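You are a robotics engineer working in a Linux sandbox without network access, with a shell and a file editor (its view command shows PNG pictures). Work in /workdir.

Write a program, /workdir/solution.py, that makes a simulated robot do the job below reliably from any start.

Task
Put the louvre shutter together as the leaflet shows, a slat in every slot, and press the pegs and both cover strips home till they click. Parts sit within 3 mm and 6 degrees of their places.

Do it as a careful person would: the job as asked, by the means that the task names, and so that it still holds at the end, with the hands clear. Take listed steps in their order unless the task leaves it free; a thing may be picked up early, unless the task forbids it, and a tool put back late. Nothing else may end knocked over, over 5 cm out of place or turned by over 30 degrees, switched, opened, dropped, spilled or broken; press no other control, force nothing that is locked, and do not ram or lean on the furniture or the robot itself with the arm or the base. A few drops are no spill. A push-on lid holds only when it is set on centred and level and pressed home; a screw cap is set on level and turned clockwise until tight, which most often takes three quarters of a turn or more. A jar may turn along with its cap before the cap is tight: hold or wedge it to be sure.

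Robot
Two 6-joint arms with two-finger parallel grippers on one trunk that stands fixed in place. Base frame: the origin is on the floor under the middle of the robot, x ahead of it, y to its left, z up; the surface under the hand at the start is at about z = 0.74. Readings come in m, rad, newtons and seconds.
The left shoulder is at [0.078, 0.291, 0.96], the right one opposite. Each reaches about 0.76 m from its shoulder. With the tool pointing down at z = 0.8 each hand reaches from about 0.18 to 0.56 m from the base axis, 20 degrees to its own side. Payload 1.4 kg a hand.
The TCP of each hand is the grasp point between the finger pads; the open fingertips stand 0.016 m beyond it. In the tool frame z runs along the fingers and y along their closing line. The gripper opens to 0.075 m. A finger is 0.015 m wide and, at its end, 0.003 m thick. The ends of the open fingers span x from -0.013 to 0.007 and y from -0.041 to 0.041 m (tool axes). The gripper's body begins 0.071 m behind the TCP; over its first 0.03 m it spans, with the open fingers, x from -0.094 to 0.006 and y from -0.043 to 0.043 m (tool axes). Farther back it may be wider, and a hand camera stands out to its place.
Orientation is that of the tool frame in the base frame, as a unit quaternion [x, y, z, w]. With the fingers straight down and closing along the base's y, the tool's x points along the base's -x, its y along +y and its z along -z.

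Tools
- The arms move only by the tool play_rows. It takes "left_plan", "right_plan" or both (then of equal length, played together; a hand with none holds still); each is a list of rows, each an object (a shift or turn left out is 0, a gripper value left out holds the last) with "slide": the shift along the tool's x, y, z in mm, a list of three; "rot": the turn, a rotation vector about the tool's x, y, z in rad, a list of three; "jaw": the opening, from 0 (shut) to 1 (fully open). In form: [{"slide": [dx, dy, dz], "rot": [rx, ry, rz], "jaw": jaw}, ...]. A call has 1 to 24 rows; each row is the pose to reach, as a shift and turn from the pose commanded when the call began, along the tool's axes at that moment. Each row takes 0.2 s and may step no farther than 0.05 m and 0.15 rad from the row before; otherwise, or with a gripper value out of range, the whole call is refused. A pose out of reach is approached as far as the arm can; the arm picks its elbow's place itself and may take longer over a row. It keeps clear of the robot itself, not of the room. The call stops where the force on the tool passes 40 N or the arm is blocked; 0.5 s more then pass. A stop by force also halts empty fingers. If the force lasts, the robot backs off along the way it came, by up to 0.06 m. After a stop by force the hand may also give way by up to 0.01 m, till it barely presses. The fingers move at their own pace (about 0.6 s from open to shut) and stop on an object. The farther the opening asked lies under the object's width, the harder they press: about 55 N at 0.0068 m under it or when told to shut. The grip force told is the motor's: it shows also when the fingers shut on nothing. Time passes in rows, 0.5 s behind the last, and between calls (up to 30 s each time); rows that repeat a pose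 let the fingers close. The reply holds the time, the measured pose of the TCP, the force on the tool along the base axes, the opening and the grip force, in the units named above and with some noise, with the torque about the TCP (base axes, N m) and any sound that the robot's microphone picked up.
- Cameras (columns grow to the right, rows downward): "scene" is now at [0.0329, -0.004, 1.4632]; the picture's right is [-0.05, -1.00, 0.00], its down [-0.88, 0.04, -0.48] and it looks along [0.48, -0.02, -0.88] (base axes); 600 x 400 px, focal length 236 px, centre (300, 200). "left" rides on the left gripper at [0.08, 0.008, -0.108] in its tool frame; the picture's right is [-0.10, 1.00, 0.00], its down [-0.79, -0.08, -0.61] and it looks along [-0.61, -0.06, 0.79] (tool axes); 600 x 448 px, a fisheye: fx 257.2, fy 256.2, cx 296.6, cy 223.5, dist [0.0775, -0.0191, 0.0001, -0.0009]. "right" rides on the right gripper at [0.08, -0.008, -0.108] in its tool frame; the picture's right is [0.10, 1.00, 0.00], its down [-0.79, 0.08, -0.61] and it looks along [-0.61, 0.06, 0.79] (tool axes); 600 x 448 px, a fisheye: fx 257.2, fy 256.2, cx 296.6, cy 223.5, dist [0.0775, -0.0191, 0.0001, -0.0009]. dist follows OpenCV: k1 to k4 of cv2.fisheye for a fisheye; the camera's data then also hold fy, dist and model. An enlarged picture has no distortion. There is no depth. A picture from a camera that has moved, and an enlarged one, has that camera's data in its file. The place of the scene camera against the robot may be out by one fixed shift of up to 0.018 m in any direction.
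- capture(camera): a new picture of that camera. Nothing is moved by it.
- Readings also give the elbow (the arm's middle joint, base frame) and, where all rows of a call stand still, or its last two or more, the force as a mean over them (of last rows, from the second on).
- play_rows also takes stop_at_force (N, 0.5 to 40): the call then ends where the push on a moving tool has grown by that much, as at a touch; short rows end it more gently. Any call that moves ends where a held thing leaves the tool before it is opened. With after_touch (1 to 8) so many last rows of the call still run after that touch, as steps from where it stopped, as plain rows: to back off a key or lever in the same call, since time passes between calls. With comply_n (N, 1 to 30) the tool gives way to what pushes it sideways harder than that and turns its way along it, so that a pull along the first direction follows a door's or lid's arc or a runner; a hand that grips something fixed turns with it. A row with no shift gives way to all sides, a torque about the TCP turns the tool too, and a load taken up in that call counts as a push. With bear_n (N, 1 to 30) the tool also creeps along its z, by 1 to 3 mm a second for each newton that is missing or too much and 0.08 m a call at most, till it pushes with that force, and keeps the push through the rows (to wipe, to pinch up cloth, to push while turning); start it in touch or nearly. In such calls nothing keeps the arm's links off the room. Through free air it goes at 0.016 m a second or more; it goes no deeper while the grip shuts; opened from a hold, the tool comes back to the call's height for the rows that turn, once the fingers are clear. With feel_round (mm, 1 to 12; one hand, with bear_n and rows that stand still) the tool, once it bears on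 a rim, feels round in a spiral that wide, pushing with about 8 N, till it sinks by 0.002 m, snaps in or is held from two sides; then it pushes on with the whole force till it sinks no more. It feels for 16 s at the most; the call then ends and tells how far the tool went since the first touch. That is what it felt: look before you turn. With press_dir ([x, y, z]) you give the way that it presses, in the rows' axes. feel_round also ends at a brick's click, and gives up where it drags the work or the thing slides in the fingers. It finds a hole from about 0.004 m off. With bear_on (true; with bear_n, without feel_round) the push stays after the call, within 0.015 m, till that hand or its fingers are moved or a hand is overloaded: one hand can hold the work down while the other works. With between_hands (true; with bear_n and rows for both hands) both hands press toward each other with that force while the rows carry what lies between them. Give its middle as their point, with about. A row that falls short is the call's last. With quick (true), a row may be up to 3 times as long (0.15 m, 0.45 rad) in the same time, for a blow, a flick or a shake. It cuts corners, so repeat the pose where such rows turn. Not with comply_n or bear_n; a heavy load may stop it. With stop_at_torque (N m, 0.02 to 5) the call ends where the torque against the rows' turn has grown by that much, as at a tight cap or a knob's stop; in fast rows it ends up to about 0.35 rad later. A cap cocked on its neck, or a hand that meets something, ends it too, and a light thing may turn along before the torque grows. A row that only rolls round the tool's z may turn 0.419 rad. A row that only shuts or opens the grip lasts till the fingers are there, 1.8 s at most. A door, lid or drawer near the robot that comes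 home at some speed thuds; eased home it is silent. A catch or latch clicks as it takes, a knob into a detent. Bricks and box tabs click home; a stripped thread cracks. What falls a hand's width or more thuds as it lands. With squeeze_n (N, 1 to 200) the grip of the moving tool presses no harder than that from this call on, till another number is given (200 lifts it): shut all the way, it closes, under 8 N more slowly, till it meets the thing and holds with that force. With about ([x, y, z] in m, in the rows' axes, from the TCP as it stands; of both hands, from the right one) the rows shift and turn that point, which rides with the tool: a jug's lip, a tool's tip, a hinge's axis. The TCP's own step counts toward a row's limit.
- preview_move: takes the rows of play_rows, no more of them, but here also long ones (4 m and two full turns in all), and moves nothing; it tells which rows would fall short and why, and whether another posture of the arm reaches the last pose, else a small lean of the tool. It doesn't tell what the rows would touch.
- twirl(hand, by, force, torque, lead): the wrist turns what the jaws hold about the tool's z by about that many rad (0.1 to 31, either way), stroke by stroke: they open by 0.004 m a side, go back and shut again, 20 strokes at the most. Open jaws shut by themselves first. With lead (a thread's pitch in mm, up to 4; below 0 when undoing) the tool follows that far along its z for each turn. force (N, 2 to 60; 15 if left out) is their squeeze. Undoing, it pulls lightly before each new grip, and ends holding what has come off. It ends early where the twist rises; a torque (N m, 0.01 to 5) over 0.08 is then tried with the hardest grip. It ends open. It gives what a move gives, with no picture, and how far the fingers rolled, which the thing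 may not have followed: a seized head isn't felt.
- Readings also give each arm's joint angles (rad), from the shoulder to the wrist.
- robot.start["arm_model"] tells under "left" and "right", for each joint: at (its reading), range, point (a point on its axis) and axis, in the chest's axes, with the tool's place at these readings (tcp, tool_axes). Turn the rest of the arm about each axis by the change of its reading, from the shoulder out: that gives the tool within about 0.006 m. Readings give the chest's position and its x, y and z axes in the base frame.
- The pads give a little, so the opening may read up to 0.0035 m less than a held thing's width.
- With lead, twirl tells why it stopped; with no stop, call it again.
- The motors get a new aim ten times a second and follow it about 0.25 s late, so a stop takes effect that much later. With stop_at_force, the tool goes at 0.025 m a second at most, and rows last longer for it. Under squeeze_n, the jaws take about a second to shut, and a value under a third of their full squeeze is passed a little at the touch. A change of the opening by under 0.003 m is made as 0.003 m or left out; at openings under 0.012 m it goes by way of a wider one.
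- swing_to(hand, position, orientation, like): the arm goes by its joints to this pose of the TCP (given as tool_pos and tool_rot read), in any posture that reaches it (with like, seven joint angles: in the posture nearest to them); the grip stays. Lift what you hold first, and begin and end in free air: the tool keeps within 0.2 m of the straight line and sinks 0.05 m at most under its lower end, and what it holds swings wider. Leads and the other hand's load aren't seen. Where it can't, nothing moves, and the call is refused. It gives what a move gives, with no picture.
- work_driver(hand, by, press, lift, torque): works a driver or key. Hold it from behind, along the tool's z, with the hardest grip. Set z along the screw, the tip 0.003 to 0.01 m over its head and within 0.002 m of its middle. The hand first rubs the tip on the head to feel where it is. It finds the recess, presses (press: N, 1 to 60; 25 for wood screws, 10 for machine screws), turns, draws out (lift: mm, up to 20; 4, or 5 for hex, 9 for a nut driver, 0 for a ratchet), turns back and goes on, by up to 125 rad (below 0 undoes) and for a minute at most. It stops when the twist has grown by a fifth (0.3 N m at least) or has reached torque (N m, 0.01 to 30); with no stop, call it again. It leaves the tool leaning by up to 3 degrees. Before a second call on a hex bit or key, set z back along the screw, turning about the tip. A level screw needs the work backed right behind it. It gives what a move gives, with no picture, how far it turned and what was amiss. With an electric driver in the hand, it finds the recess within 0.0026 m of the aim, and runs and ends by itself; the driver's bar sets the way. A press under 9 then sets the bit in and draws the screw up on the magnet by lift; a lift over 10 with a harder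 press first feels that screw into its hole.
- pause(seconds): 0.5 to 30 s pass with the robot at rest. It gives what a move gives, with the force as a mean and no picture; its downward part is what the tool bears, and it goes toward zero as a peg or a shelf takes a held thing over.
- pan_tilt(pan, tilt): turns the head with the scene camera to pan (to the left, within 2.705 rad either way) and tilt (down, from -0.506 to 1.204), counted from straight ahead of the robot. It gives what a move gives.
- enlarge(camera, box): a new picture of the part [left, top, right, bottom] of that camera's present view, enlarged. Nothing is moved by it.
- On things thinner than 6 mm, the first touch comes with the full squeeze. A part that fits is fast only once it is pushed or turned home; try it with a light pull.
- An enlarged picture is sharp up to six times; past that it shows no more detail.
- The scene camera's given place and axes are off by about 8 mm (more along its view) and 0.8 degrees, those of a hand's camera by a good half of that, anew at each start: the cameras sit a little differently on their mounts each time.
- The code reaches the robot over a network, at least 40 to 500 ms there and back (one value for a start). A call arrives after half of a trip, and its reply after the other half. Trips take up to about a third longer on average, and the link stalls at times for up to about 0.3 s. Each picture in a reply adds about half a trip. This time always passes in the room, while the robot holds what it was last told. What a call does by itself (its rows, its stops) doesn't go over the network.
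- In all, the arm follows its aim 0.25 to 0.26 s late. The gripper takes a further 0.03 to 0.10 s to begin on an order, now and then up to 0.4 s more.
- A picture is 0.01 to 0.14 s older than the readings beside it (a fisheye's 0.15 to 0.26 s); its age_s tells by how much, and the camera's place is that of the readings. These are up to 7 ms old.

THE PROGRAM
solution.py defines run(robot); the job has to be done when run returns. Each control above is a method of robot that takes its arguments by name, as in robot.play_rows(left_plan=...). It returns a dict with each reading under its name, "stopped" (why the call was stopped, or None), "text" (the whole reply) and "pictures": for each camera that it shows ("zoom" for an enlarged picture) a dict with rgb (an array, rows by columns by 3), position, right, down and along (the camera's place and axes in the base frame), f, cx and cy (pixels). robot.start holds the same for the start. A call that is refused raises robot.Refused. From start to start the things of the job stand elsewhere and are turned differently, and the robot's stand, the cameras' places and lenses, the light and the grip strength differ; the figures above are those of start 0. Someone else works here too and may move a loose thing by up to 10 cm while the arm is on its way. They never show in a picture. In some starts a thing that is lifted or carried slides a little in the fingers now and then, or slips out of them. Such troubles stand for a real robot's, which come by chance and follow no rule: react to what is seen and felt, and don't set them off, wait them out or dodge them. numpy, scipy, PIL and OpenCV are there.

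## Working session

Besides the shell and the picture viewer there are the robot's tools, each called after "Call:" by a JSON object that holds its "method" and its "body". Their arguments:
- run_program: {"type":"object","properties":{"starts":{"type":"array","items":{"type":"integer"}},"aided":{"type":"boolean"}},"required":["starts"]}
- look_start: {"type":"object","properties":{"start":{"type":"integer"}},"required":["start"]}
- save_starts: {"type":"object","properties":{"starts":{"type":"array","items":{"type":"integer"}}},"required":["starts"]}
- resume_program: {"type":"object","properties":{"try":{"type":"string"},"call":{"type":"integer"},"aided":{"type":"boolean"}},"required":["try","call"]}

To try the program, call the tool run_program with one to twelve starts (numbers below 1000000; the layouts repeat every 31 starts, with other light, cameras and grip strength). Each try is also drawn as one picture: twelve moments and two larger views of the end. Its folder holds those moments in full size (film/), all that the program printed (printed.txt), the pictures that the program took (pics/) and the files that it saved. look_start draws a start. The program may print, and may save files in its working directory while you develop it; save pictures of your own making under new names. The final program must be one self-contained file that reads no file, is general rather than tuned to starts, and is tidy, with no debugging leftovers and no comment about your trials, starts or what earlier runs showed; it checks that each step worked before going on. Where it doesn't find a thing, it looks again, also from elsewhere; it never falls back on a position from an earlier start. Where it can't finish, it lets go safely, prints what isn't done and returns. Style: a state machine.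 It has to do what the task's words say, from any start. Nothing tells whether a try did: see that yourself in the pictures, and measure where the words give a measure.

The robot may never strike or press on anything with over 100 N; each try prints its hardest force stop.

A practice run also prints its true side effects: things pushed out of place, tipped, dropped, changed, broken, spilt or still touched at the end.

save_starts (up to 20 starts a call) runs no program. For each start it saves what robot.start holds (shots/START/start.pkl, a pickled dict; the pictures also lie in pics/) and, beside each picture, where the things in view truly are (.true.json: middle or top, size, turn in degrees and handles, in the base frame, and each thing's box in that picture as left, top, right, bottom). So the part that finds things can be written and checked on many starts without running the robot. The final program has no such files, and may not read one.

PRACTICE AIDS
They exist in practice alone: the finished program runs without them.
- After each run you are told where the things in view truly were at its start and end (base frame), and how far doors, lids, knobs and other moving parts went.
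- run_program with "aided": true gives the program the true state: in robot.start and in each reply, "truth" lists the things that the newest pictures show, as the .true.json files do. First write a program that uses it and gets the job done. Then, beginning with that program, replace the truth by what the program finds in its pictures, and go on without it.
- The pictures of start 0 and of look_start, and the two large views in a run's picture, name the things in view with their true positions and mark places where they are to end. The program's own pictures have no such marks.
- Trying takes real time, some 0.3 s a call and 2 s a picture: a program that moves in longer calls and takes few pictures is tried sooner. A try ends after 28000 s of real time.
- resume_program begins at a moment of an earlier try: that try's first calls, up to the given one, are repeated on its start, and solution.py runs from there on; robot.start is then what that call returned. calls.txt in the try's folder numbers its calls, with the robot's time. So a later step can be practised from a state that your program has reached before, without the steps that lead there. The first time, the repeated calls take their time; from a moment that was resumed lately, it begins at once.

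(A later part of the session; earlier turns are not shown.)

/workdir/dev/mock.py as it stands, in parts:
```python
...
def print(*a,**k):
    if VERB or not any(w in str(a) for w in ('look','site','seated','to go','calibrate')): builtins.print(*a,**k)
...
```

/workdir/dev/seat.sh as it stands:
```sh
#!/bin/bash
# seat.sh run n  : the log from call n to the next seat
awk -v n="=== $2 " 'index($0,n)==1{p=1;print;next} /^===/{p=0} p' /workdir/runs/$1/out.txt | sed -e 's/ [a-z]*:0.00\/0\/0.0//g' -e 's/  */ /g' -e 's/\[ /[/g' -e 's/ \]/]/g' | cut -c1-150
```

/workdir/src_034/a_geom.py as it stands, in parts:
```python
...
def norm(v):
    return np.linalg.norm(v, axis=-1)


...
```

View /tmp/a.png

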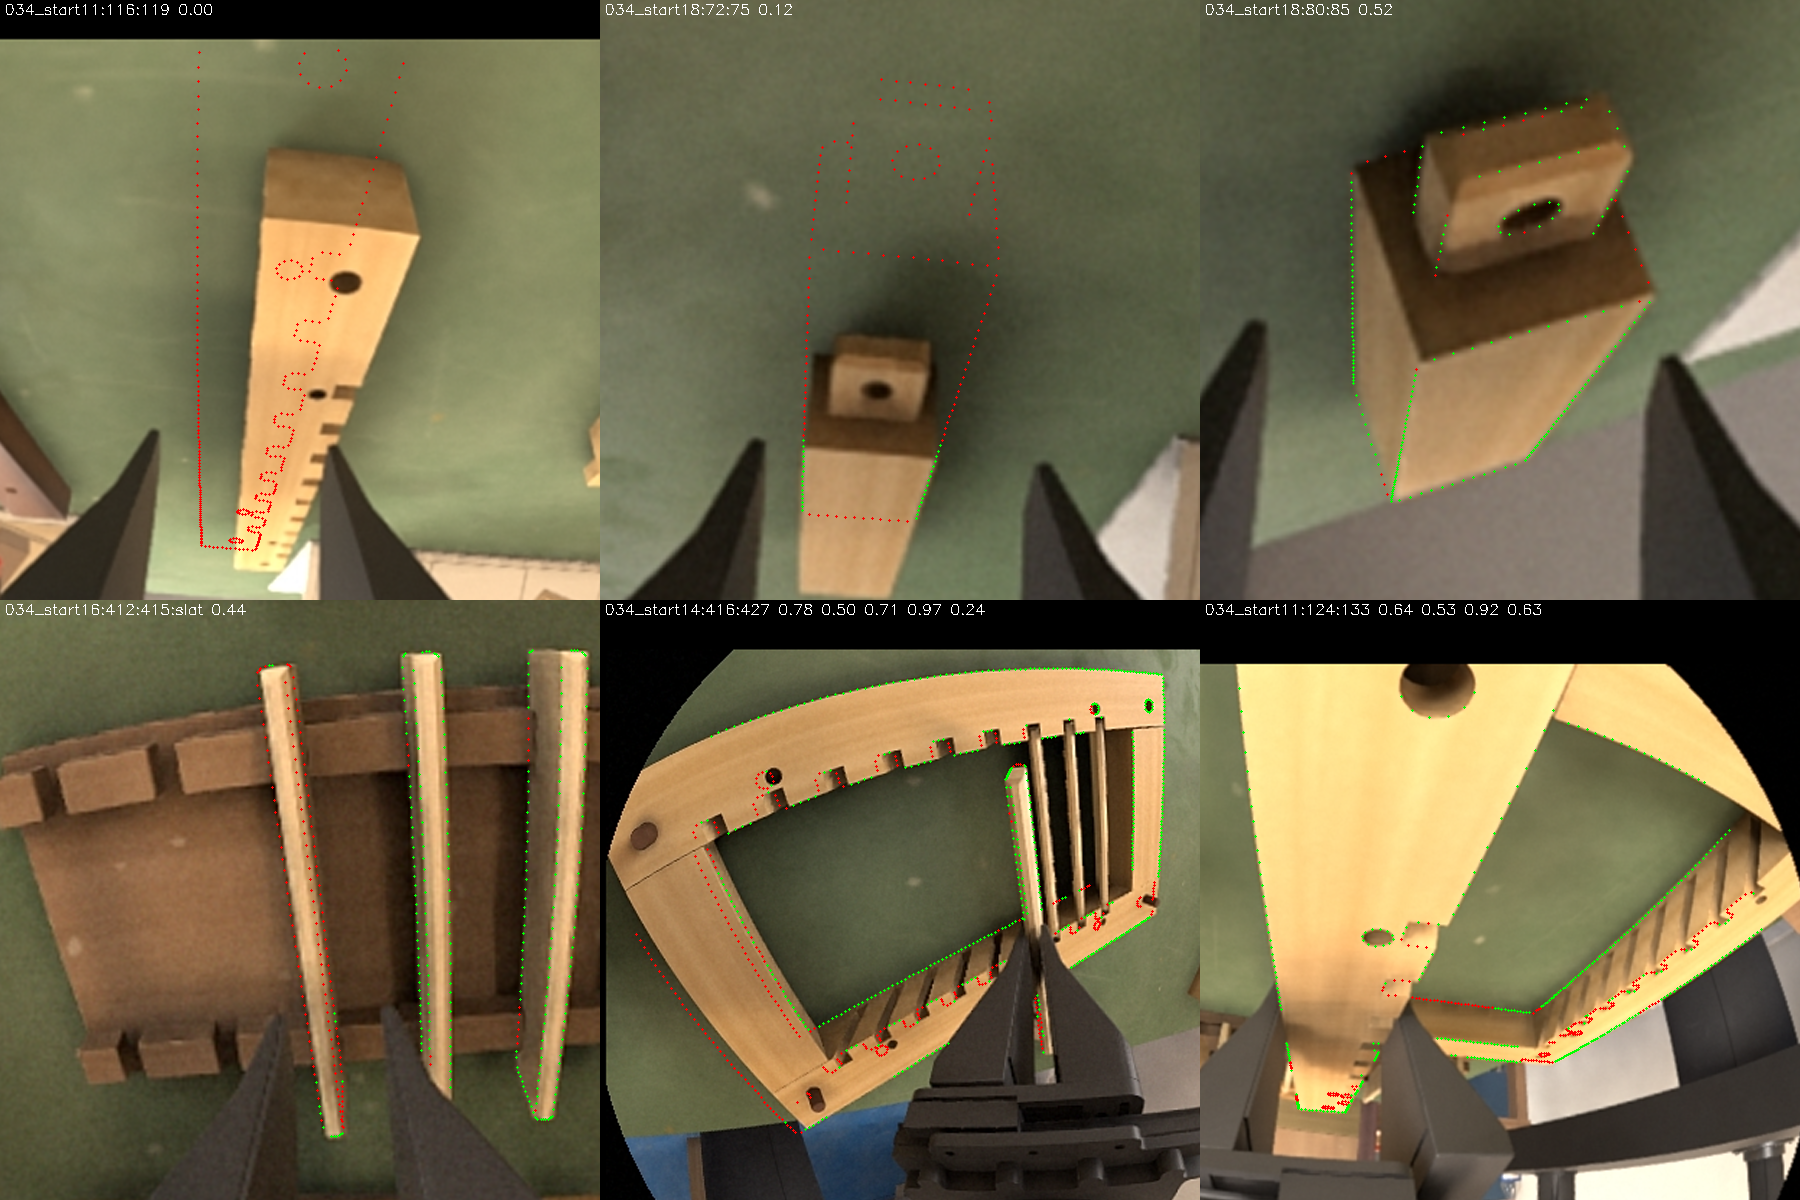

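```bash
cd /workdir && dev/seat.sh 034_start11 250 | cut -c1-130 | head -70; dev/seat.sh 034_start6 246 | grep -v look | cut -c1-130;  dev/seat.sh 034_start16 232 | grep -v look | cut -c1-130
```

```text
=== 250 t=560.2 wall=1228 seat 6 right peg insert 0.7 roll 0 taken [-0.5 -0.2 28.5] lean [0. 0.]
253 r look peg holder:0.52/164/3.3 peg:0.90/50/4.3 peg:0.95/50/0.1
255 r look peg:0.92/50/0.8
256 r at grasp [1.5 -0.3 0.1 1.3 1.4 -4.1] F [0.1 0.2 0.9] w 20.5
260 r look held peg:0.89/60/1.5 stile:0.79/115/3.3 stile:0.86/171/0.5 rail:0.98/112/0.1
262 r look peg:0.85/55/0.6 stile:0.88/43/0.4 rail:0.95/67/0.4
262 r ready [3.9 -0.2 -0.3 -0. 4.2 -1.9] F [-0.4 -0.1 0.5] w 6.5
264 r look peg:0.68/56/0.1 stile:0.90/41/0.8 rail:0.98/66/0.3
264 r ready [1.2 -0.6 -0.9 -0. 0.2 -1.5] F [-0.9 0.4 0.3] w 6.5
266 r look peg:0.70/57/0.1 stile:0.88/35/0.5 rail:0.95/66/0.2
266 r ready [-0.2 -0.8 -0.4 0. 0. 0.] F [-0.2 0.3 -0.1] w 6.5
267 r slide 0.0 1 27.5 [-0.8 -0.8 0. 0. 0. 0.] F [-0.8 0. 6.9] w 6.5
268 r slide 2.2 1 27.6 [-1.1 -0.7 0. 0. 0. 0.] F [-1.4 -1.3 9.1] w 6.5
270 r slide 4.0 5 27.5 [-1.2 -0.8 0. 0. 0. 0.] F [-1.5 -0.3 5.4] w 6.5
271 r look peg:0.65/57/0.1 stile:0.89/40/0.4 rail:0.98/63/0.2
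274 r look peg:0.72/56/0.3 stile:0.92/40/0.8 rail:0.96/63/0.1
274 r ready [1. -1.7 -0.6 2.8 -0. 0.1] F [0.5 0.7 1.3] w 6.5
276 r look peg:0.74/56/0.1 stile:0.94/40/0.2 rail:0.95/65/0.1
276 r ready [0.8 -1.2 -1. 2.3 -1.1 1.1] F [-0.5 -0.6 0.4] w 6.5
278 r look peg:0.75/56/0.1 stile:0.89/38/0.5 rail:0.95/62/0.0
278 r ready [1.2 -2.4 -0.5 5.6 -4.1 9.] F [-0.3 0.6 0.] w 6.5
279 r slide 0.0 1 27.3 [0.3 1. -0. 0. 0. 0.] F [0.1 0. 5.8] w 6.5
280 r slide 2.2 1 27.4 [0.6 1. -0. 0. 0. 0.] F [0.2 -0.6 9.6] w 6.5
282 r slide 4.0 5 27.0 [0.1 0.3 0. -0. -0. 7.2] F [-1.4 -0.4 3.1] w 6.5
283 r look peg:0.77/56/0.0 stile:0.93/43/0.9 rail:0.95/59/0.2
286 r look held peg:0.89/56/0.5 stile:0.82/117/0.3 stile:0.84/180/0.5 rail:0.96/112/0.0
287 r look SCENE peg:0.95/10/3.1 stile:0.95/171/0.5 stile:0.93/11/0.1 rail:0.97/20/0.1
289 r look peg:0.80/52/0.2 stile:0.94/39/0.3 rail:0.95/56/0.1
289 r ready [0.2 -2.5 1.2 -0. -0.8 2.6] F [-0.9 1. -0.2] w 6.5
291 r look peg:0.71/56/0.0 stile:0.95/38/0.4 rail:0.95/55/0.1
291 r ready [0.6 -0.8 -0.5 -0. -0. 2.6] F [0.3 -0.1 0.7] w 6.5
292 r slide 0.0 1 28.4 [0.3 -0.5 0. 0. 0. 0.] F [0.7 -1. 6.4] w 6.5
294 r slide 2.4 5 22.3 [-2.2 -4. 0. -0.1 0. 5.3] F [2.3 0.9 -0.8] w 6.5
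295 r slide 2.4 1 17.4 [-2.1 -4.2 0. 12.1 -0.1 2.5] F [-1. -0.3 3.1] w 6.5
296 r slide 0.0 1 17.3 [-1.4 -3.4 -0. 16.8 -0. 0.3] F [-1.8 -2. 10.9] w 6.5
298 r slide 4.1 5 17.2 [-0.9 -2.3 -0. 12.3 -0. 6.6] F [-0.9 0.3 6.1] w 6.5
300 r slide 5.0 5 17.3 [-0. -1.4 -0. 12.6 1.7 0.6] F [-0.7 0.7 7.2] w 6.5
301 r pressed 16 17.7 [0.4 -1.6 -17.7 10.7 4.1 0.2] F [-0.5 -0.4 21.3] w 6.5
302 r pressed 21 14.4 [0.8 -1.9 -14.4 10.3 5.2 0.2] F [1. -0.1 22.8] w 6.5
303 r pressed 25 11.0 [1. -4.3 -11. 19.7 8. 0.4] F [-0.1 -0.2 26.9] w 6.5
304 r pressed 29 9.4 [0.7 -5.3 -9.3 27.6 5.5 0.5] F [0.5 -0.9 32.4] w 6.5
308 r look stile:0.82/108/2.8 stile:0.77/161/2.3 rail:0.95/111/0.4 peg:0.92/48/6.4
 seated peg 9.4 [0.1 -0. 15.7 -4.4 -0.1 -0.3]
 inspect peg 15.7 0.3 0 0
310 r look stile:0.81/112/1.0 stile:0.74/175/1.7 rail:0.95/112/0.3 peg:0.89/57/0.1
313 r tamped 16 18.2 [1.8 3.1 -18.2 -7.8 11.4 -3.1] F [0.7 -0.1 19.2] w 0.0
314 r tamped 21 17.8 [2.1 2.3 -17.8 -8.6 12.7 -1.5] F [0.2 0.4 25.] w 0.0
315 r tamped 25 14.0 [2.2 -0.4 -14. 3.4 14.4 -0.6] F [1. 0.3 28.2] w 0.0
316 r tamped 29 14.2 [2.6 0.1 -14.2 -1.8 14.5 1.4] F [-1. -0.2 32.8] w 0.0
317 r tamped 33 14.4 [2.8 0.2 -14.4 3.4 17.6 -3.] F [-1.8 1.1 36.7] w 0.0
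320 r look stile:0.86/112/0.8 stile:0.85/169/0.3 rail:0.97/112/0.1 peg:0.50/52/9.2
 to go 14.0
 inspect peg 14.0 0.0 0 1
322 r look stile:0.79/114/0.8 stile:0.81/178/0.4 rail:0.97/112/0.1 peg:0.47/55/8.6
325 r tamped 16 -11.5 [-7. -15.8 11.6 64.9 -39.3 0.7] F [0.7 -0.3 9.8] w 0.0
326 r tamped 21 -11.0 [-6.8 -15.9 11.1 63.7 -40.4 -0.7] F [-2.1 -3. 28.7] w 0.0
327 r tamped 25 -13.8 [-5.5 -18.4 13.9 71.4 -21.8 -2.6] F [-1.3 -4.3 29.9] w 0.0
328 r tamped 29 -14.0 [-5.1 -19.8 14.1 74.7 -18.5 -1.9] F [-2. -3.3 34.9] w 0.0
[329] STOP stopped in row 2 (right hand): the force on the tool passed its limit at 41 N (the readings are from after the stop); t
329 r tamped 33 -11.2 [-3.4 -22. 11.2 92.7 -9.2 -7.2] F [0.1 0.2 1.3] w 0.0
332 r look stile:0.81/108/1.0 stile:0.82/160/0.4 rail:0.96/112/0.1 peg:0.47/32/5.5
 to go -0.0
=== 246 t=477.2 wall=1135 seat 7 right peg insert 0.9 roll 0 taken [-0.1 -0.5 28.5] lean [0. 0.]
251 r at grasp [1. 0.5 0.6 2.4 -0.8 -1.8] F [0.1 0.7 1.1] w 20.4
257 r ready [0.2 -0.4 -2.2 -0. 0. 1.2] F [-0.4 -0.3 -0.5] w 6.4
258 r slide 0.0 1 21.3 [0.4 -1.2 0. 0. 0. 0.] F [-1. 0.3 0.9] w 6.4
259 r slide 0.0 1 15.7 [0.7 -0.8 0. 2.7 6. 0.] F [0.3 0. 4.7] w 6.4
261 r slide 1.6 5 16.0 [0.3 -0.7 0. 3. 3.1 3.1] F [1.5 0.5 2.5] w 6.4
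263 r slide 2.8 5 15.8 [0.2 -0.8 0. 0.9 3.7 4.8] F [0.5 0.4 4.2] w 6.4
265 r slide 4.0 5 15.9 [-0. -0.7 0. 5.3 0.6 5.4] F [1.9 0.4 4.9] w 6.4
267 r slide 5.0 5 15.7 [0.2 -0.5 -0. 2.2 3. 6.1] F [1.1 1.2 4.3] w 6.4
268 r pressed 16 14.8 [0.4 -1. -14.8 3.3 4.9 0.] F [0.5 0.1 19.3] w 6.4
269 r pressed 21 14.1 [0.8 -0.4 -14.1 5. 5.4 0.5] F [-0.5 0.5 22.1] w 6.4
270 r pressed 25 13.2 [0.9 0.6 -13.2 1.4 7.4 -0.] F [-1.6 -0.7 25.4] w 6.4
271 r pressed 29 8.7 [0.5 2.7 -8.7 -0.6 5.9 2.2] F [-0.4 0.3 28.6] w 6.4
 seated peg 8.7 [-0. 1.4 16.2 -4.5 -0.4 -0.2]
 inspect peg 16.2 0.2 0 0
280 r tamped 16 17.4 [1.5 2.2 -17.4 -9.8 5.2 0.3] F [-1.8 -0.2 16.6] w 0.0
281 r tamped 21 16.9 [1. 1.8 -16.9 -7.2 7.4 3.7] F [-1. -0.1 22.9] w 0.0
282 r tamped 25 15.4 [1. 3.7 -15.4 -11.5 8.3 1.5] F [-0.2 0. 25.7] w 0.0
283 r tamped 29 11.1 [1.5 4.9 -11.1 -19. 11. 1.4] F [-1.2 -1.7 29.6] w 0.0
[284] STOP stopped in row 4 (right hand): the arm was blocked (hand on something outside); the commanded pose is now the measured 
284 r tamped 33 18.0 [2. 3.1 -18. -10.8 13.6 3.3] F [0.6 0.5 3.9] w 0.0
 to go 15.4
 inspect peg 15.4 0.0 0 1
292 r tamped 16 17.6 [-0.6 -1.4 -17.6 0.2 7. -1.9] F [-1.6 0.1 17.4] w 0.0
293 r tamped 21 16.7 [0.1 -1. -16.7 -0.6 7.8 -1.6] F [0.4 0.9 21.5] w 0.0
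294 r tamped 25 15.7 [-0.2 0.4 -15.7 -2.3 7.3 -2.4] F [-0.5 -0.3 24.8] w 0.0
295 r tamped 29 11.1 [0.1 2.1 -11. -16. 8.3 -2.] F [-0.4 -1.1 28.8] w 0.0
296 r tamped 33 10.9 [0. 2.4 -10.9 -12.1 8.2 -0.9] F [-1.3 -0.6 34.1] w 0.0
 to go 15.8
=== 232 t=463.4 wall=1096 seat 7 right peg insert 1.0 roll 0 taken [0.4 -0.3 28.5] lean [0. 0.]
237 r at grasp [0.5 -0.1 0.2 -4.5 -0.8 -2.1] F [-0.1 0.4 0.5] w 20.4
243 r ready [-0.8 0.7 -0.7 0. 0. 0.] F [-0.2 0.8 0.] w 6.5
244 r slide 0.0 1 20.2 [-1. 0.7 -0. 0. 0. 0.] F [-0.3 0. 1.1] w 6.5
245 r slide 0.0 1 14.2 [-0.5 1.2 0. -2.9 -0. -0.] F [0.3 -0.1 5.1] w 6.5
246 r slide 1.5 1 13.8 [-0.5 1. 0. -2.6 -0. 0.] F [-1.2 -0.4 6.1] w 6.5
248 r slide 3.4 5 14.2 [-1.1 0.9 0. 0. 0. 0.] F [-1.7 0.4 3.4] w 6.5
250 r slide 4.6 5 14.0 [-1.6 0.8 0. 0. -0.2 4.] F [-1. 0.6 4.3] w 6.5
251 r slide 5.0 5 14.3 [-2.1 1.2 0. 0. -3.4 3.6] F [0.6 0.6 5.1] w 6.5
252 r pressed 16 12.2 [-1. 1.2 -12.2 -0. -1.3 0.] F [-1.5 -0.1 16.6] w 6.5
253 r pressed 21 11.0 [-0.5 0.8 -11. 0. 0. 0.] F [0.8 0.1 22.6] w 6.5
254 r pressed 25 9.7 [0.1 -0.6 -9.7 0. 0. 1.3] F [-1.4 -0.5 25.4] w 6.5
255 r pressed 29 2.2 [0.1 -2.1 -2.2 10.9 -0. 1.7] F [-1.7 0. 27.4] w 6.5
 seated peg 2.2 [0.5 0.8 14.9 -0.8 0.6 0.1]
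 inspect peg 14.9 0.1 0 0
264 r tamped 16 14.8 [-1.7 3.4 -14.8 -8.8 -1.5 2.8] F [0. 0.3 15.4] w 0.0
265 r tamped 21 12.6 [-1.6 2.6 -12.6 -8.8 0.3 1.] F [0.9 -0.2 21.7] w 0.0
266 r tamped 25 11.9 [-1.2 2.9 -11.9 -12. 2. 2.9] F [-0.3 0.4 25.5] w 0.0
267 r tamped 29 7.0 [-1.2 0.9 -7. 1.1 2.8 3.3] F [-0.1 -0.6 28.5] w 0.0
[268] STOP stopped in row 3 (right hand): the arm was blocked (hand on something outside); the commanded pose is now the measured 
268 r tamped 33 16.1 [1. 4.1 -16.1 -16.1 13.9 0.5] F [0.2 0.3 3.3] w 0.0
 to go 15.4
 inspect peg 15.4 0.0 0 1
276 r tamped 16 14.6 [-1.4 2.1 -14.6 -5.3 0.7 5.1] F [-0.5 -0.7 18.4] w 0.0
277 r tamped 21 13.8 [-1.2 2.9 -13.8 -8.6 4.1 4.1] F [-1.1 0.7 22.6] w 0.0
278 r tamped 25 11.8 [-1. 1.5 -11.8 1.3 4.6 2.8] F [-1.3 0.5 26.1] w 0.0
279 r tamped 29 9.4 [-1. 0.8 -9.4 1.6 5.5 2.9] F [0.2 -0.3 28.8] w 0.0
280 r tamped 33 6.8 [-0.8 0.7 -6.8 4.2 4.9 3.2] F [-0.4 -0.4 31.] w 0.0
 to go 11.8
```

```bash
cd /workdir && python3 - <<'E'
import pickle
C=pickle.load(open('runs/034_start16/calls.pkl','rb'))
c=[c for c in C if c['r'].get('truth')][60]
print(c['n'],[t for t in c['r']['truth'] if 'stile' in t['name'] or 'rail' in t['name']])
E
dev/seat.sh 034_start16 119 | tail -22;  grep -n "look" runs/034_start16/out.txt | awk -F: '$1>0' | sed -n 1,3p; cat dev/fr4.py
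```

```text
93 [{'name': 'slotted stile', 'centre': [0.367, -0.112, 0.756], 'size': [0.31, 0.036, 0.032], 'yaw': 91.0, 'tilt': 0, 'foot_top_z': [0.74, 0.772]}, {'name': 'slotted stile', 'centre': [0.514, -0.484, 0.756], 'size': [0.31, 0.036, 0.032], 'yaw': 0.0, 'tilt': 0, 'foot_top_z': [0.74, 0.772]}, {'name': 'tenoned rail', 'centre': [0.561, -0.37, 0.782], 'size': [0.036, 0.172, 0.032], 'yaw': -120.0, 'tilt': 0, 'foot_top_z': [0.766, 0.798]}, {'name': 'tenoned rail', 'centre': [0.444, 0.026, 0.756], 'size': [0.036, 0.172, 0.032], 'yaw': 91.0, 'tilt': 0, 'foot_top_z': [0.74, 0.772]}]
129 r look held stile:0.91/126/0.9 stile:0.90/326/1.2 rail:0.99/48/0.9 rail:0.75/46/0.3
brace 1.6 [28.3 8.3 33.6]
131 l look stile:0.94/357/0.3 rail:0.90/48/0.0 rail:0.95/102/1.2
134 l braced [2.6 -1.6 2.5 8.2 12.9 4.3] F [-0.5 0.3 22.] w 0.0
137 r look stile:0.89/169/0.0 stile:0.87/254/0.7 rail:0.89/55/0.8 rail:0.62/12/0.0
138 l look stile:0.13/276/2.4 stile:0.75/284/6.9 rail:0.97/22/0.2 rail:0.86/59/1.0
138 r ready [0.2 -0.8 -0.8 1.7 -0. 6.5] F [5.6 1.9 -3.] w 35.7
139 r slide 0.8 1 20.4 [-0.6 1.5 0.7 1.9 -0. 7.4] F [2.9 -0.2 1.1] w 35.7
140 r slide 1.1 1 17.8 [-0.6 0.6 0.5 0.5 -0. 2.1] F [2.4 0.3 1.2] w 35.7
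141 r look stile:0.88/169/0.0 stile:0.84/251/1.1 rail:0.89/48/1.1 rail:0.29/17/0.0
142 l look stile:0.82/243/1.6 stile:0.91/298/1.3 rail:0.94/23/0.0 rail:0.88/61/0.2
143 r slide 0.8 1 4.9 [0.5 1.6 0.7 1.7 0. 8.4] F [1.8 0.1 0.5] w 35.7
144 r slide 1.0 1 2.3 [0.2 0.7 0.7 0.9 0. 3.5] F [3.1 -0.4 0.9] w 35.7
145 r slide 1.2 1 1.6 [0. 0.1 0.6 2. 0. -0.3] F [3.3 0.6 1.] w 35.7
146 r slide 2.4 5 0.1 [0.1 -0. 0.5 3.2 0. -0.8] F [0.3 -0.2 1.] w 35.7
148 r look stile:0.88/151/0.0 stile:0.80/252/0.4 rail:0.99/27/0.6
149 l look stile:0.83/218/0.8 stile:0.92/298/0.6 rail:0.94/23/0.1 rail:0.96/54/0.2
149 r square 0.1 0.2 F [-0.9 1.3 1.5] w 35.7
156 r look stile:0.94/294/0.5 rail:1.00/30/0.2 rail:0.81/20/0.1 stile:0.94/209/1.0
157 l look stile:0.75/322/6.8 rail:0.87/27/0.3 rail:0.98/60/0.5 stile:0.90/266/0.7
 seated stile 0.1 [-0. -0.2 0.5 -1.8 -2.6 -2.]
 inspect stile 0.4 2.0 0 0
10:20 r look rail:0.91/192/4.1
11:22 r look rail:0.91/188/0.5
13:27 r look held rail:0.88/148/0.6
exec(open('/workdir/dev/lib.py').read())
np.set_printoptions(formatter={'float':lambda v:f'{v:5.1f}'},linewidth=200)
G=collections.defaultdict(list)
for s in (1,2,4,5,7,19):
    R=pickle.load(open(f'/tmp/fr_032_start{s}.pkl','rb'))
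    for h in ('left','right'):
        r=[x for x in R if x['hand']==h]
        for p,x in zip(r,r[1:]):
            if x['force'] or np.linalg.norm(x['F'])>3.5: continue
            key=(p['caller'],x['caller'],x['learn'])
            e=(x['goals'][-1]-x['q'])*1e3; c=twist(forward(SIDE[h],x['goals'][-1]),forward(SIDE[h],x['q']))*1e3
            G[key].append(np.r_[e,c,x['d'],x['d0'],(x['goals'][-1]-x['q0'])*1e3])
for k,v in G.items():
    v=np.array(v)
    if len(v)>25:
        print(k,len(v)); print('   mean',v[:,:6].mean(0),v[:,6:9].mean(0)); print('   sd  ',v[:,:6].std(0),v[:,6:9].std(0)); print('   e*d ',(v[:,:6]*v[:,12:18]).mean(0),' rev',np.array([ (v[:,j]*v[:,12+j])[v[:,12+j]*v[:,18+j]<0].mean() if (v[:,12+j]*v[:,18+j]<0).any() else 0 for j in range(6)]),(v[:,12:18]*v[:,18:24]<0).mean(0)*10)
v=np.array(G[('fetch','fetch',0)]); ims=[scatter([(v[v[:,12+j]*v[:,18+j]<0,24+j],v[v[:,12+j]*v[:,18+j]<0,j]),(v[v[:,12+j]*v[:,18+j]>0,24+j],v[v[:,12+j]*v[:,18+j]>0,j])],(-30,30) if j in(0,4,5) else (-120,120),(-15,15),f'j{j}',260) for j in range(6)]
v=np.array(G[('travel','fetch',0.5)]); ims+=[scatter([(v[v[:,12+j]*v[:,18+j]<0,24+j],v[v[:,12+j]*v[:,18+j]<0,j]),(v[v[:,12+j]*v[:,18+j]>0,24+j],v[v[:,12+j]*v[:,18+j]>0,j])],(-30,30) if j in(0,4,5) else (-120,120),(-15,15),f'j{j}',260) for j in range(6)]
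save(ims,6)
```

```bash
cd /workdir && cat > dev/gap.py <<'E'
import pickle,sys,numpy as np
for run in sys.argv[1:]:
    C=pickle.load(open(f'/workdir/runs/{run}/calls.pkl','rb')); last=None; print(run)
    marks={int(l.split()[1]):' '.join(l.split()[4:9]) for l in open(f'/workdir/runs/{run}/out.txt') if l.startswith('===')}
    for c in C:
        for n in sorted(k for k in marks if k<c['n']): print('   --',n,marks.pop(n))
        t=c['r'].get('truth') or []
        S=[x for x in t if x['name']=='slotted stile']; R=[x for x in t if x['name']=='tenoned rail']
        if len(S)==2 and len(R)==2:
            d=np.linalg.norm(np.subtract(S[0]['centre'],S[1]['centre']))
            if d<.17:
                s=str([(round(x['centre'][0]*1e3),round(x['centre'][1]*1e3),x['yaw']) for x in S+R])+f' d={d*1e3:.1f}'
                if s!=last: print(c['n'],s)
                last=s
        if c['n']>340: break
E
python3 dev/gap.py 034_start16 034_start6 034_start11 | grep -v "seat [0-2] "
```

```text
034_start16
   -- 119 seat 3 right stile insert
143 [(367, -112, 91.0), (526, -111, 90.0), (447, -249, -90.0), (444, 25, 90.0)] d=159.0
144 [(367, -112, 91.0), (524, -111, 91.0), (447, -249, -90.0), (444, 25, 90.0)] d=157.0
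146 [(367, -112, 91.0), (523, -111, 91.0), (447, -248, -89.0), (444, 26, 91.0)] d=156.0
147 [(367, -112, 91.0), (524, -111, 91.0), (447, -248, -89.0), (444, 26, 91.0)] d=157.0
   -- 157 seat 4 right peg insert
171 [(367, -112, 91.0), (524, -111, 91.0), (447, -248, -90.0), (444, 26, 90.0)] d=157.0
   -- 179 seat 5 right peg insert
   -- 206 seat 6 right peg insert
221 [(366, -112, 90.0), (524, -111, 91.0), (447, -248, -90.0), (444, 26, 90.0)] d=158.0
223 [(366, -112, 90.0), (524, -111, 91.0), (447, -248, -89.0), (444, 26, 90.0)] d=158.0
225 [(366, -113, 90.0), (524, -111, 91.0), (447, -248, -89.0), (444, 25, 91.0)] d=158.0
227 [(364, -111, 90.0), (524, -111, 91.0), (441, -248, -90.0), (444, 26, 90.0)] d=160.0
   -- 232 seat 7 right peg insert
245 [(364, -111, 90.0), (523, -111, 91.0), (442, -248, -90.0), (444, 26, 90.0)] d=159.0
263 [(364, -111, 90.0), (524, -111, 91.0), (442, -248, -90.0), (444, 26, 90.0)] d=160.0
268 [(364, -111, 90.0), (524, -110, 91.0), (441, -248, -90.0), (444, 26, 90.0)] d=160.0
270 [(364, -111, 90.0), (524, -111, 91.0), (441, -248, -90.0), (444, 26, 90.0)] d=160.0
275 [(364, -111, 90.0), (524, -110, 91.0), (441, -248, -90.0), (444, 26, 90.0)] d=160.0
276 [(364, -111, 90.0), (524, -110, 91.0), (442, -248, -90.0), (444, 26, 90.0)] d=160.0
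280 [(364, -111, 90.0), (524, -110, 91.0), (441, -248, -90.0), (444, 26, 90.0)] d=160.0
   -- 283 seat 7 right stile mend
295 [(364, -111, 90.0), (522, -111, 90.0), (441, -248, -90.0), (443, 26, 90.0)] d=158.0
299 [(364, -111, 90.0), (521, -113, 90.0), (441, -249, -91.0), (443, 25, 89.0)] d=157.0
303 [(364, -111, 90.0), (521, -115, 90.0), (441, -250, -91.0), (443, 24, 89.0)] d=157.1
315 [(364, -111, 90.0), (521, -115, 90.0), (442, -250, -91.0), (443, 24, 89.0)] d=157.1
   -- 319 seat 8 left slat draw
   -- 331 seat 8 left slat insert
034_start6
   -- 104 seat 3 right stile insert
131 [(306, -113, 108.0), (458, -65, 107.0), (422, -220, -72.0), (339, 41, -72.0)] d=159.4
132 [(306, -113, 108.0), (455, -66, 107.0), (422, -220, -72.0), (339, 41, -72.0)] d=156.2
133 [(306, -113, 108.0), (455, -66, 108.0), (422, -220, -72.0), (339, 41, -72.0)] d=156.2
135 [(306, -114, 108.0), (455, -66, 108.0), (422, -220, -72.0), (339, 41, -72.0)] d=156.5
142 [(306, -114, 108.0), (460, -65, 108.0), (422, -220, -72.0), (339, 41, -72.0)] d=161.6
   -- 145 seat 3 left stile mend
153 [(306, -114, 108.0), (460, -65, 108.0), (422, -220, -73.0), (339, 41, -73.0)] d=161.6
159 [(306, -114, 108.0), (456, -68, 108.0), (422, -221, -73.0), (339, 40, -73.0)] d=156.9
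161 [(306, -114, 108.0), (455, -67, 108.0), (422, -221, -73.0), (339, 40, -73.0)] d=156.2
162 [(306, -114, 108.0), (455, -67, 108.0), (422, -221, -72.0), (339, 40, -72.0)] d=156.2
165 [(306, -114, 108.0), (455, -67, 108.0), (422, -221, -73.0), (339, 40, -73.0)] d=156.2
   -- 172 seat 4 right peg insert
187 [(306, -113, 108.0), (455, -67, 108.0), (422, -221, -73.0), (339, 40, -73.0)] d=155.9
190 [(306, -114, 108.0), (455, -67, 108.0), (422, -221, -73.0), (339, 40, -73.0)] d=156.2
   -- 198 seat 5 right peg insert
217 [(306, -114, 108.0), (456, -66, 108.0), (422, -221, -73.0), (339, 40, -73.0)] d=157.5
219 [(306, -114, 108.0), (457, -66, 108.0), (422, -221, -73.0), (339, 40, -73.0)] d=158.4
   -- 225 seat 6 right peg insert
238 [(305, -113, 108.0), (457, -66, 108.0), (422, -221, -73.0), (339, 40, -73.0)] d=159.1
240 [(305, -113, 108.0), (457, -66, 108.0), (421, -221, -73.0), (339, 40, -73.0)] d=159.1
   -- 246 seat 7 right peg insert
258 [(305, -113, 108.0), (457, -67, 108.0), (421, -221, -73.0), (339, 40, -73.0)] d=158.8
259 [(305, -113, 108.0), (456, -67, 108.0), (422, -221, -73.0), (339, 40, -73.0)] d=157.9
279 [(305, -113, 108.0), (457, -67, 108.0), (422, -221, -73.0), (339, 40, -73.0)] d=158.8
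280 [(305, -113, 108.0), (456, -67, 108.0), (422, -221, -73.0), (339, 40, -73.0)] d=157.9
281 [(306, -113, 108.0), (456, -67, 108.0), (422, -221, -73.0), (339, 40, -73.0)] d=156.9
291 [(306, -113, 108.0), (457, -67, 108.0), (422, -221, -73.0), (339, 40, -73.0)] d=157.9
   -- 299 seat 7 left stile mend
312 [(306, -113, 108.0), (456, -67, 108.0), (422, -221, -73.0), (339, 40, -73.0)] d=156.9
313 [(306, -113, 108.0), (455, -67, 108.0), (422, -221, -73.0), (339, 40, -73.0)] d=155.9
317 [(306, -113, 108.0), (455, -66, 108.0), (422, -220, -72.0), (339, 41, -72.0)] d=156.2
318 [(306, -113, 108.0), (455, -67, 108.0), (422, -220, -73.0), (339, 41, -72.0)] d=155.9
319 [(306, -113, 108.0), (455, -67, 108.0), (422, -220, -73.0), (339, 41, -73.0)] d=155.9
320 [(306, -113, 108.0), (455, -66, 108.0), (422, -220, -72.0), (339, 41, -72.0)] d=156.2
   -- 333 seat 8 left slat insert
034_start11
   -- 116 seat 3 right stile insert
   -- 124 seat 3 right stile insert
   -- 145 seat 3 right stile insert
167 [(344, -87, 101.0), (498, -57, 101.0), (393, 63, -79.0), (447, -206, 101.0)] d=156.9
168 [(344, -87, 101.0), (497, -57, 101.0), (393, 63, -79.0), (447, -206, 101.0)] d=155.9
172 [(344, -87, 101.0), (497, -56, 101.0), (393, 63, -79.0), (447, -206, 101.0)] d=156.1
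   -- 187 seat 4 right peg insert
205 [(343, -87, 102.0), (497, -56, 101.0), (393, 63, -79.0), (447, -206, 101.0)] d=157.1
206 [(343, -86, 102.0), (497, -56, 101.0), (393, 63, -79.0), (447, -206, 101.0)] d=156.9
211 [(343, -87, 102.0), (497, -56, 101.0), (393, 63, -79.0), (447, -206, 101.0)] d=157.1
   -- 217 seat 5 left peg insert
239 [(343, -87, 102.0), (496, -56, 101.0), (393, 63, -79.0), (447, -206, 101.0)] d=156.1
240 [(343, -87, 102.0), (496, -56, 102.0), (393, 63, -79.0), (447, -206, 101.0)] d=156.1
242 [(343, -87, 102.0), (496, -56, 102.0), (392, 63, -79.0), (447, -206, 101.0)] d=156.1
244 [(343, -87, 102.0), (496, -56, 102.0), (392, 63, -78.0), (447, -205, 101.0)] d=156.1
   -- 250 seat 6 right peg insert
293 [(341, -87, 101.0), (496, -56, 102.0), (392, 63, -78.0), (447, -206, 101.0)] d=158.1
294 [(340, -87, 101.0), (496, -56, 102.0), (392, 63, -78.0), (447, -206, 101.0)] d=159.1
295 [(340, -88, 100.0), (496, -56, 102.0), (392, 63, -78.0), (447, -206, 101.0)] d=159.2
296 [(340, -87, 100.0), (496, -56, 102.0), (392, 63, -78.0), (447, -205, 101.0)] d=159.1
297 [(341, -87, 101.0), (496, -56, 102.0), (392, 63, -79.0), (447, -205, 101.0)] d=158.1
312 [(342, -86, 101.0), (496, -56, 102.0), (392, 63, -79.0), (447, -205, 101.0)] d=156.9
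   -- 332 seat 6 left stile mend
339 [(341, -86, 101.0), (495, -56, 101.0), (391, 63, -79.0), (445, -206, 101.0)] d=156.9
```

```bash
cd /workdir && dev/seat.sh 034_start16 206 | tail -14; cat > dev/calls.py <<'E'
import pickle,sys,numpy as np
np.set_printoptions(precision=1,suppress=True,linewidth=200)
run,a,b=sys.argv[1],int(sys.argv[2]),int(sys.argv[3])
for c in pickle.load(open(f'/workdir/runs/{run}/calls.pkl','rb')):
    if a<=c['n']<=b:
        for h in('left','right'):
            p=c['a'].get(h+'_plan')
            if p:
                r=c['r']; print(c['n'],h[0],len(p),'rows',np.array(p[-1]['slide']),np.array(p[-1]['rot'])*1e3,[round(x['jaw']*75,1) for x in p if 'jaw' in x],'pos',np.array(r[h+'_tool_pos'])*1e3,'F',np.array(r[h+'_force']),'w',round(r[h+'_grip_width']*1e3,1),r.get('heard') or '')
E
python3 dev/calls.py 034_start16 220 231; python3 dev/calls.py 034_start6 213 224;  python3 dev/calls.py 034_start6 134 144
```

```text
217 r ready [0.6 3.1 1.5 0. 0. 0.] F [-1. -0.7 0.2] w 6.5
219 r look peg:0.73/64/0.1 stile:0.96/58/0.4 rail:0.99/59/0.1
219 r ready [0.6 0.7 -1.7 2.3 -0. 0.] F [-0.3 -0.8 0.] w 6.5
220 r slide 0.0 1 26.0 [0.8 0.2 0. 4.7 -0. 0.1] F [-0.2 -0.8 -0.1] w 6.5
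221 r slide 2.1 1 16.1 [-0.7 1.5 -0. 0. 0. 0.] F [0.7 0.3 1.1] w 6.5
222 r slide 0.0 1 15.1 [-0.8 1. -0. 0.5 -0. 0.] F [-0.8 0.7 8.8] w 6.5
224 r slide 4.1 5 15.7 [-0.9 0.7 -0. 0. 0. 0.] F [0.7 -0.1 5.] w 6.5
226 r slide 5.0 5 15.1 [-1. 0.5 -0. 0.5 -3.2 6.8] F [1. -0.6 2.] w 6.5
227 r pressed 16 1.8 [-1.5 4.5 -1.8 -6. -12.5 -0.1] F [0.5 0.3 10.7] w 6.5
[228] SOUND snap
228 r pressed 21 -3.4 [-2. 3.8 3.4 -18.2 -12.1 -0.4] F [-0.3 0.2 20.3] w 6.5
232 r look stile:0.72/72/4.2 stile:0.71/233/3.0 rail:0.93/108/0.2 peg:0.93/41/1.9
 seated peg -3.4 [-0.3 0.7 -1.6 0.1 -0.2 -0.5]
 inspect peg -1.6 0.5 1 0
220 r 6 rows [-2.1  2.4 13.5] [-0.1 -2.2 -3.7] [] pos [ 369.4 -244.8  820.4] F [-0.2 -0.8 -0.1] w 6.5 
221 r 4 rows [-2.2  3.6  3.7] [-14.7  -8.8   2.4] [] pos [ 368.3 -243.2  810.7] F [0.7 0.3 1.1] w 6.5 
222 r 6 rows [ 3.7 -3.2 13. ] [6.1 5.2 0.4] [] pos [ 369.2 -244.9  809.1] F [-0.8  0.7  8.8] w 6.5 
223 r 24 rows [-5.   3.1 -8.4] [-10.9 -15.6  63.6] [] pos [ 369.5 -243.   810. ] F [0.7 1.2 5.4] w 6.5 
224 r 2 rows [ 0.   0.1 -0.1] [  0.6  -0.8 -75. ] [] pos [ 369.3 -243.3  810.1] F [ 0.7 -0.1  5. ] w 6.5 
225 r 24 rows [-0.3  1.2  1.1] [-6.4 -2.8 76.2] [] pos [ 369.5 -243.3  809.8] F [0.5 0.5 5.7] w 6.5 
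226 r 2 rows [ 0.   0.1 -0.1] [  0.6  -0.7 -75. ] [] pos [ 369.4 -242.7  809.5] F [ 1.  -0.6  2. ] w 6.5 
227 r 5 rows [ 0.9 19.1 23.6] [-78.2 -22.6  10.6] [] pos [ 365.4 -243.3  795.4] F [ 0.5  0.3 10.7] w 6.5 
228 r 4 rows [-1.1  3.2 18.1] [-25.  -15.1  -6.8] [] pos [ 365.8 -242.6  789.5] F [-0.3  0.2 20.3] w 6.5 snap
229 r 4 rows [  1.9 -22.7 -32.7] [98.3 47.3 -5.6] [] pos [ 366.8 -243.7  792.6] F [0.  0.7 1.7] w 6.5 
230 r 3 rows [0. 0. 0.] [0. 0. 0.] [20.0] pos [ 366.6 -243.5  791.4] F [0.6 0.2 0.3] w 20.4 
231 r 5 rows [  1.3  -3.1 -22.9] [ 7.2 -1.3 -1.5] [] pos [ 366.7 -244.5  810.9] F [ 0.6  0.4 -0.9] w 20.4 
213 r 6 rows [-1.7  0.  13.9] [ 1.5 -1.8 -2.5] [] pos [406.4  71.9 800.5] F [ 1.  -0.2  0.6] w 6.4 
214 r 3 rows [1.9 0.7 3.7] [-3.1 -1.5 -1.5] [] pos [407.   71.1 799. ] F [-0.3  0.2  2.7] w 6.4 
215 r 24 rows [-2.6 -0.5 -4.5] [ 4.5 -3.8 -3.4] [] pos [407.7  71.1 799.7] F [2.8 3.4 2.2] w 6.4 
216 r 1 rows [0. 0. 0.] [0. 0. 0.] [] pos [406.8  71.6 799.2] F [1.  1.1 1.8] w 6.4 
217 r 24 rows [-1.7  2.3  5. ] [-11.9  -5.7  -0.4] [] pos [406.4  72.3 798.7] F [0.9 0.6 1.7] w 6.4 
218 r 1 rows [0. 0. 0.] [0. 0. 0.] [] pos [406.4  72.3 798.6] F [1.8 0.4 2. ] w 6.4 
219 r 24 rows [-1.6  2.3  5.3] [-10.5  -8.7  -0.2] [] pos [405.9  72.7 797.9] F [1.4 0.3 3.7] w 6.4 
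220 r 1 rows [0. 0. 0.] [0. 0. 0.] [] pos [405.8  72.7 797.7] F [1.  1.4 3. ] w 6.4 
221 r 9 rows [-10.3  27.3  49.7] [-108.7  -79.4   11.8] [] pos [405.4  71.  789. ] F [ 0.3 -0.4 13.8] w 6.4 snap
222 r 6 rows [  9.5 -26.8 -60.6] [136.   92.3  -5.6] [] pos [406.6  71.9 792.3] F [-0.3 -2.3  0.3] w 6.4 
223 r 3 rows [0. 0. 0.] [0. 0. 0.] [20.0] pos [406.6  72.1 792.7] F [-0.3 -1.   0.5] w 20.4 
224 r 5 rows [  0.   -1.8 -25.2] [ 7.   3.6 -1.3] [] pos [406.7  71.7 812.2] F [ 0.   0.6 -0.3] w 20.4 
134 r 8 rows [ 6.  10.4  7. ] [-53.2   6.9  13. ] [] pos [462.  -90.7 762.4] F [2.1 1.2 2.3] w 35.6 
135 r 5 rows [ -5.1 -19.3  -5.5] [ 75.6  -5.7 -19.4] [] pos [463.7 -89.5 762.7] F [-1.3  0.   1.1] w 35.6 
138 r 2 rows [  2.8  -7.2 -12.1] [38.4 10.5  8.2] [] pos [464.5 -89.9 763.9] F [ 3.   2.5 -2.3] w 35.6 
139 l 9 rows [-99.9  18.1 -49.4] [ -71.8 -342.8   34.9] [] pos [284.9 -67.6 792.9] F [ 1.7 -0.6  0. ] w 0.0 
140 l 5 rows [  1.2   3.1 -25.3] [11.6  6.3 -2.8] [] pos [280.9 -53.6 812.7] F [ 0.2 -0.1 -0.3] w 0.0 
141 r 2 rows [ 0.1 -0.8 -0.5] [-0.4  0.  -2.7] [] pos [464.2 -90.4 763.6] F [-0.4 -0.5 -1.3] w 35.6 
142 r 3 rows [0. 0. 0.] [0. 0. 0.] [48.0] pos [465.6 -90.5 764.1] F [ 0.4  0.8 -0.7] w 47.6 
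143 r 6 rows [  1.7  -0.4 -34.8] [-2.5 -7.   0.8] [] pos [465.4 -92.2 799.3] F [ 0.8 -0.4 -0.1] w 47.6 
```

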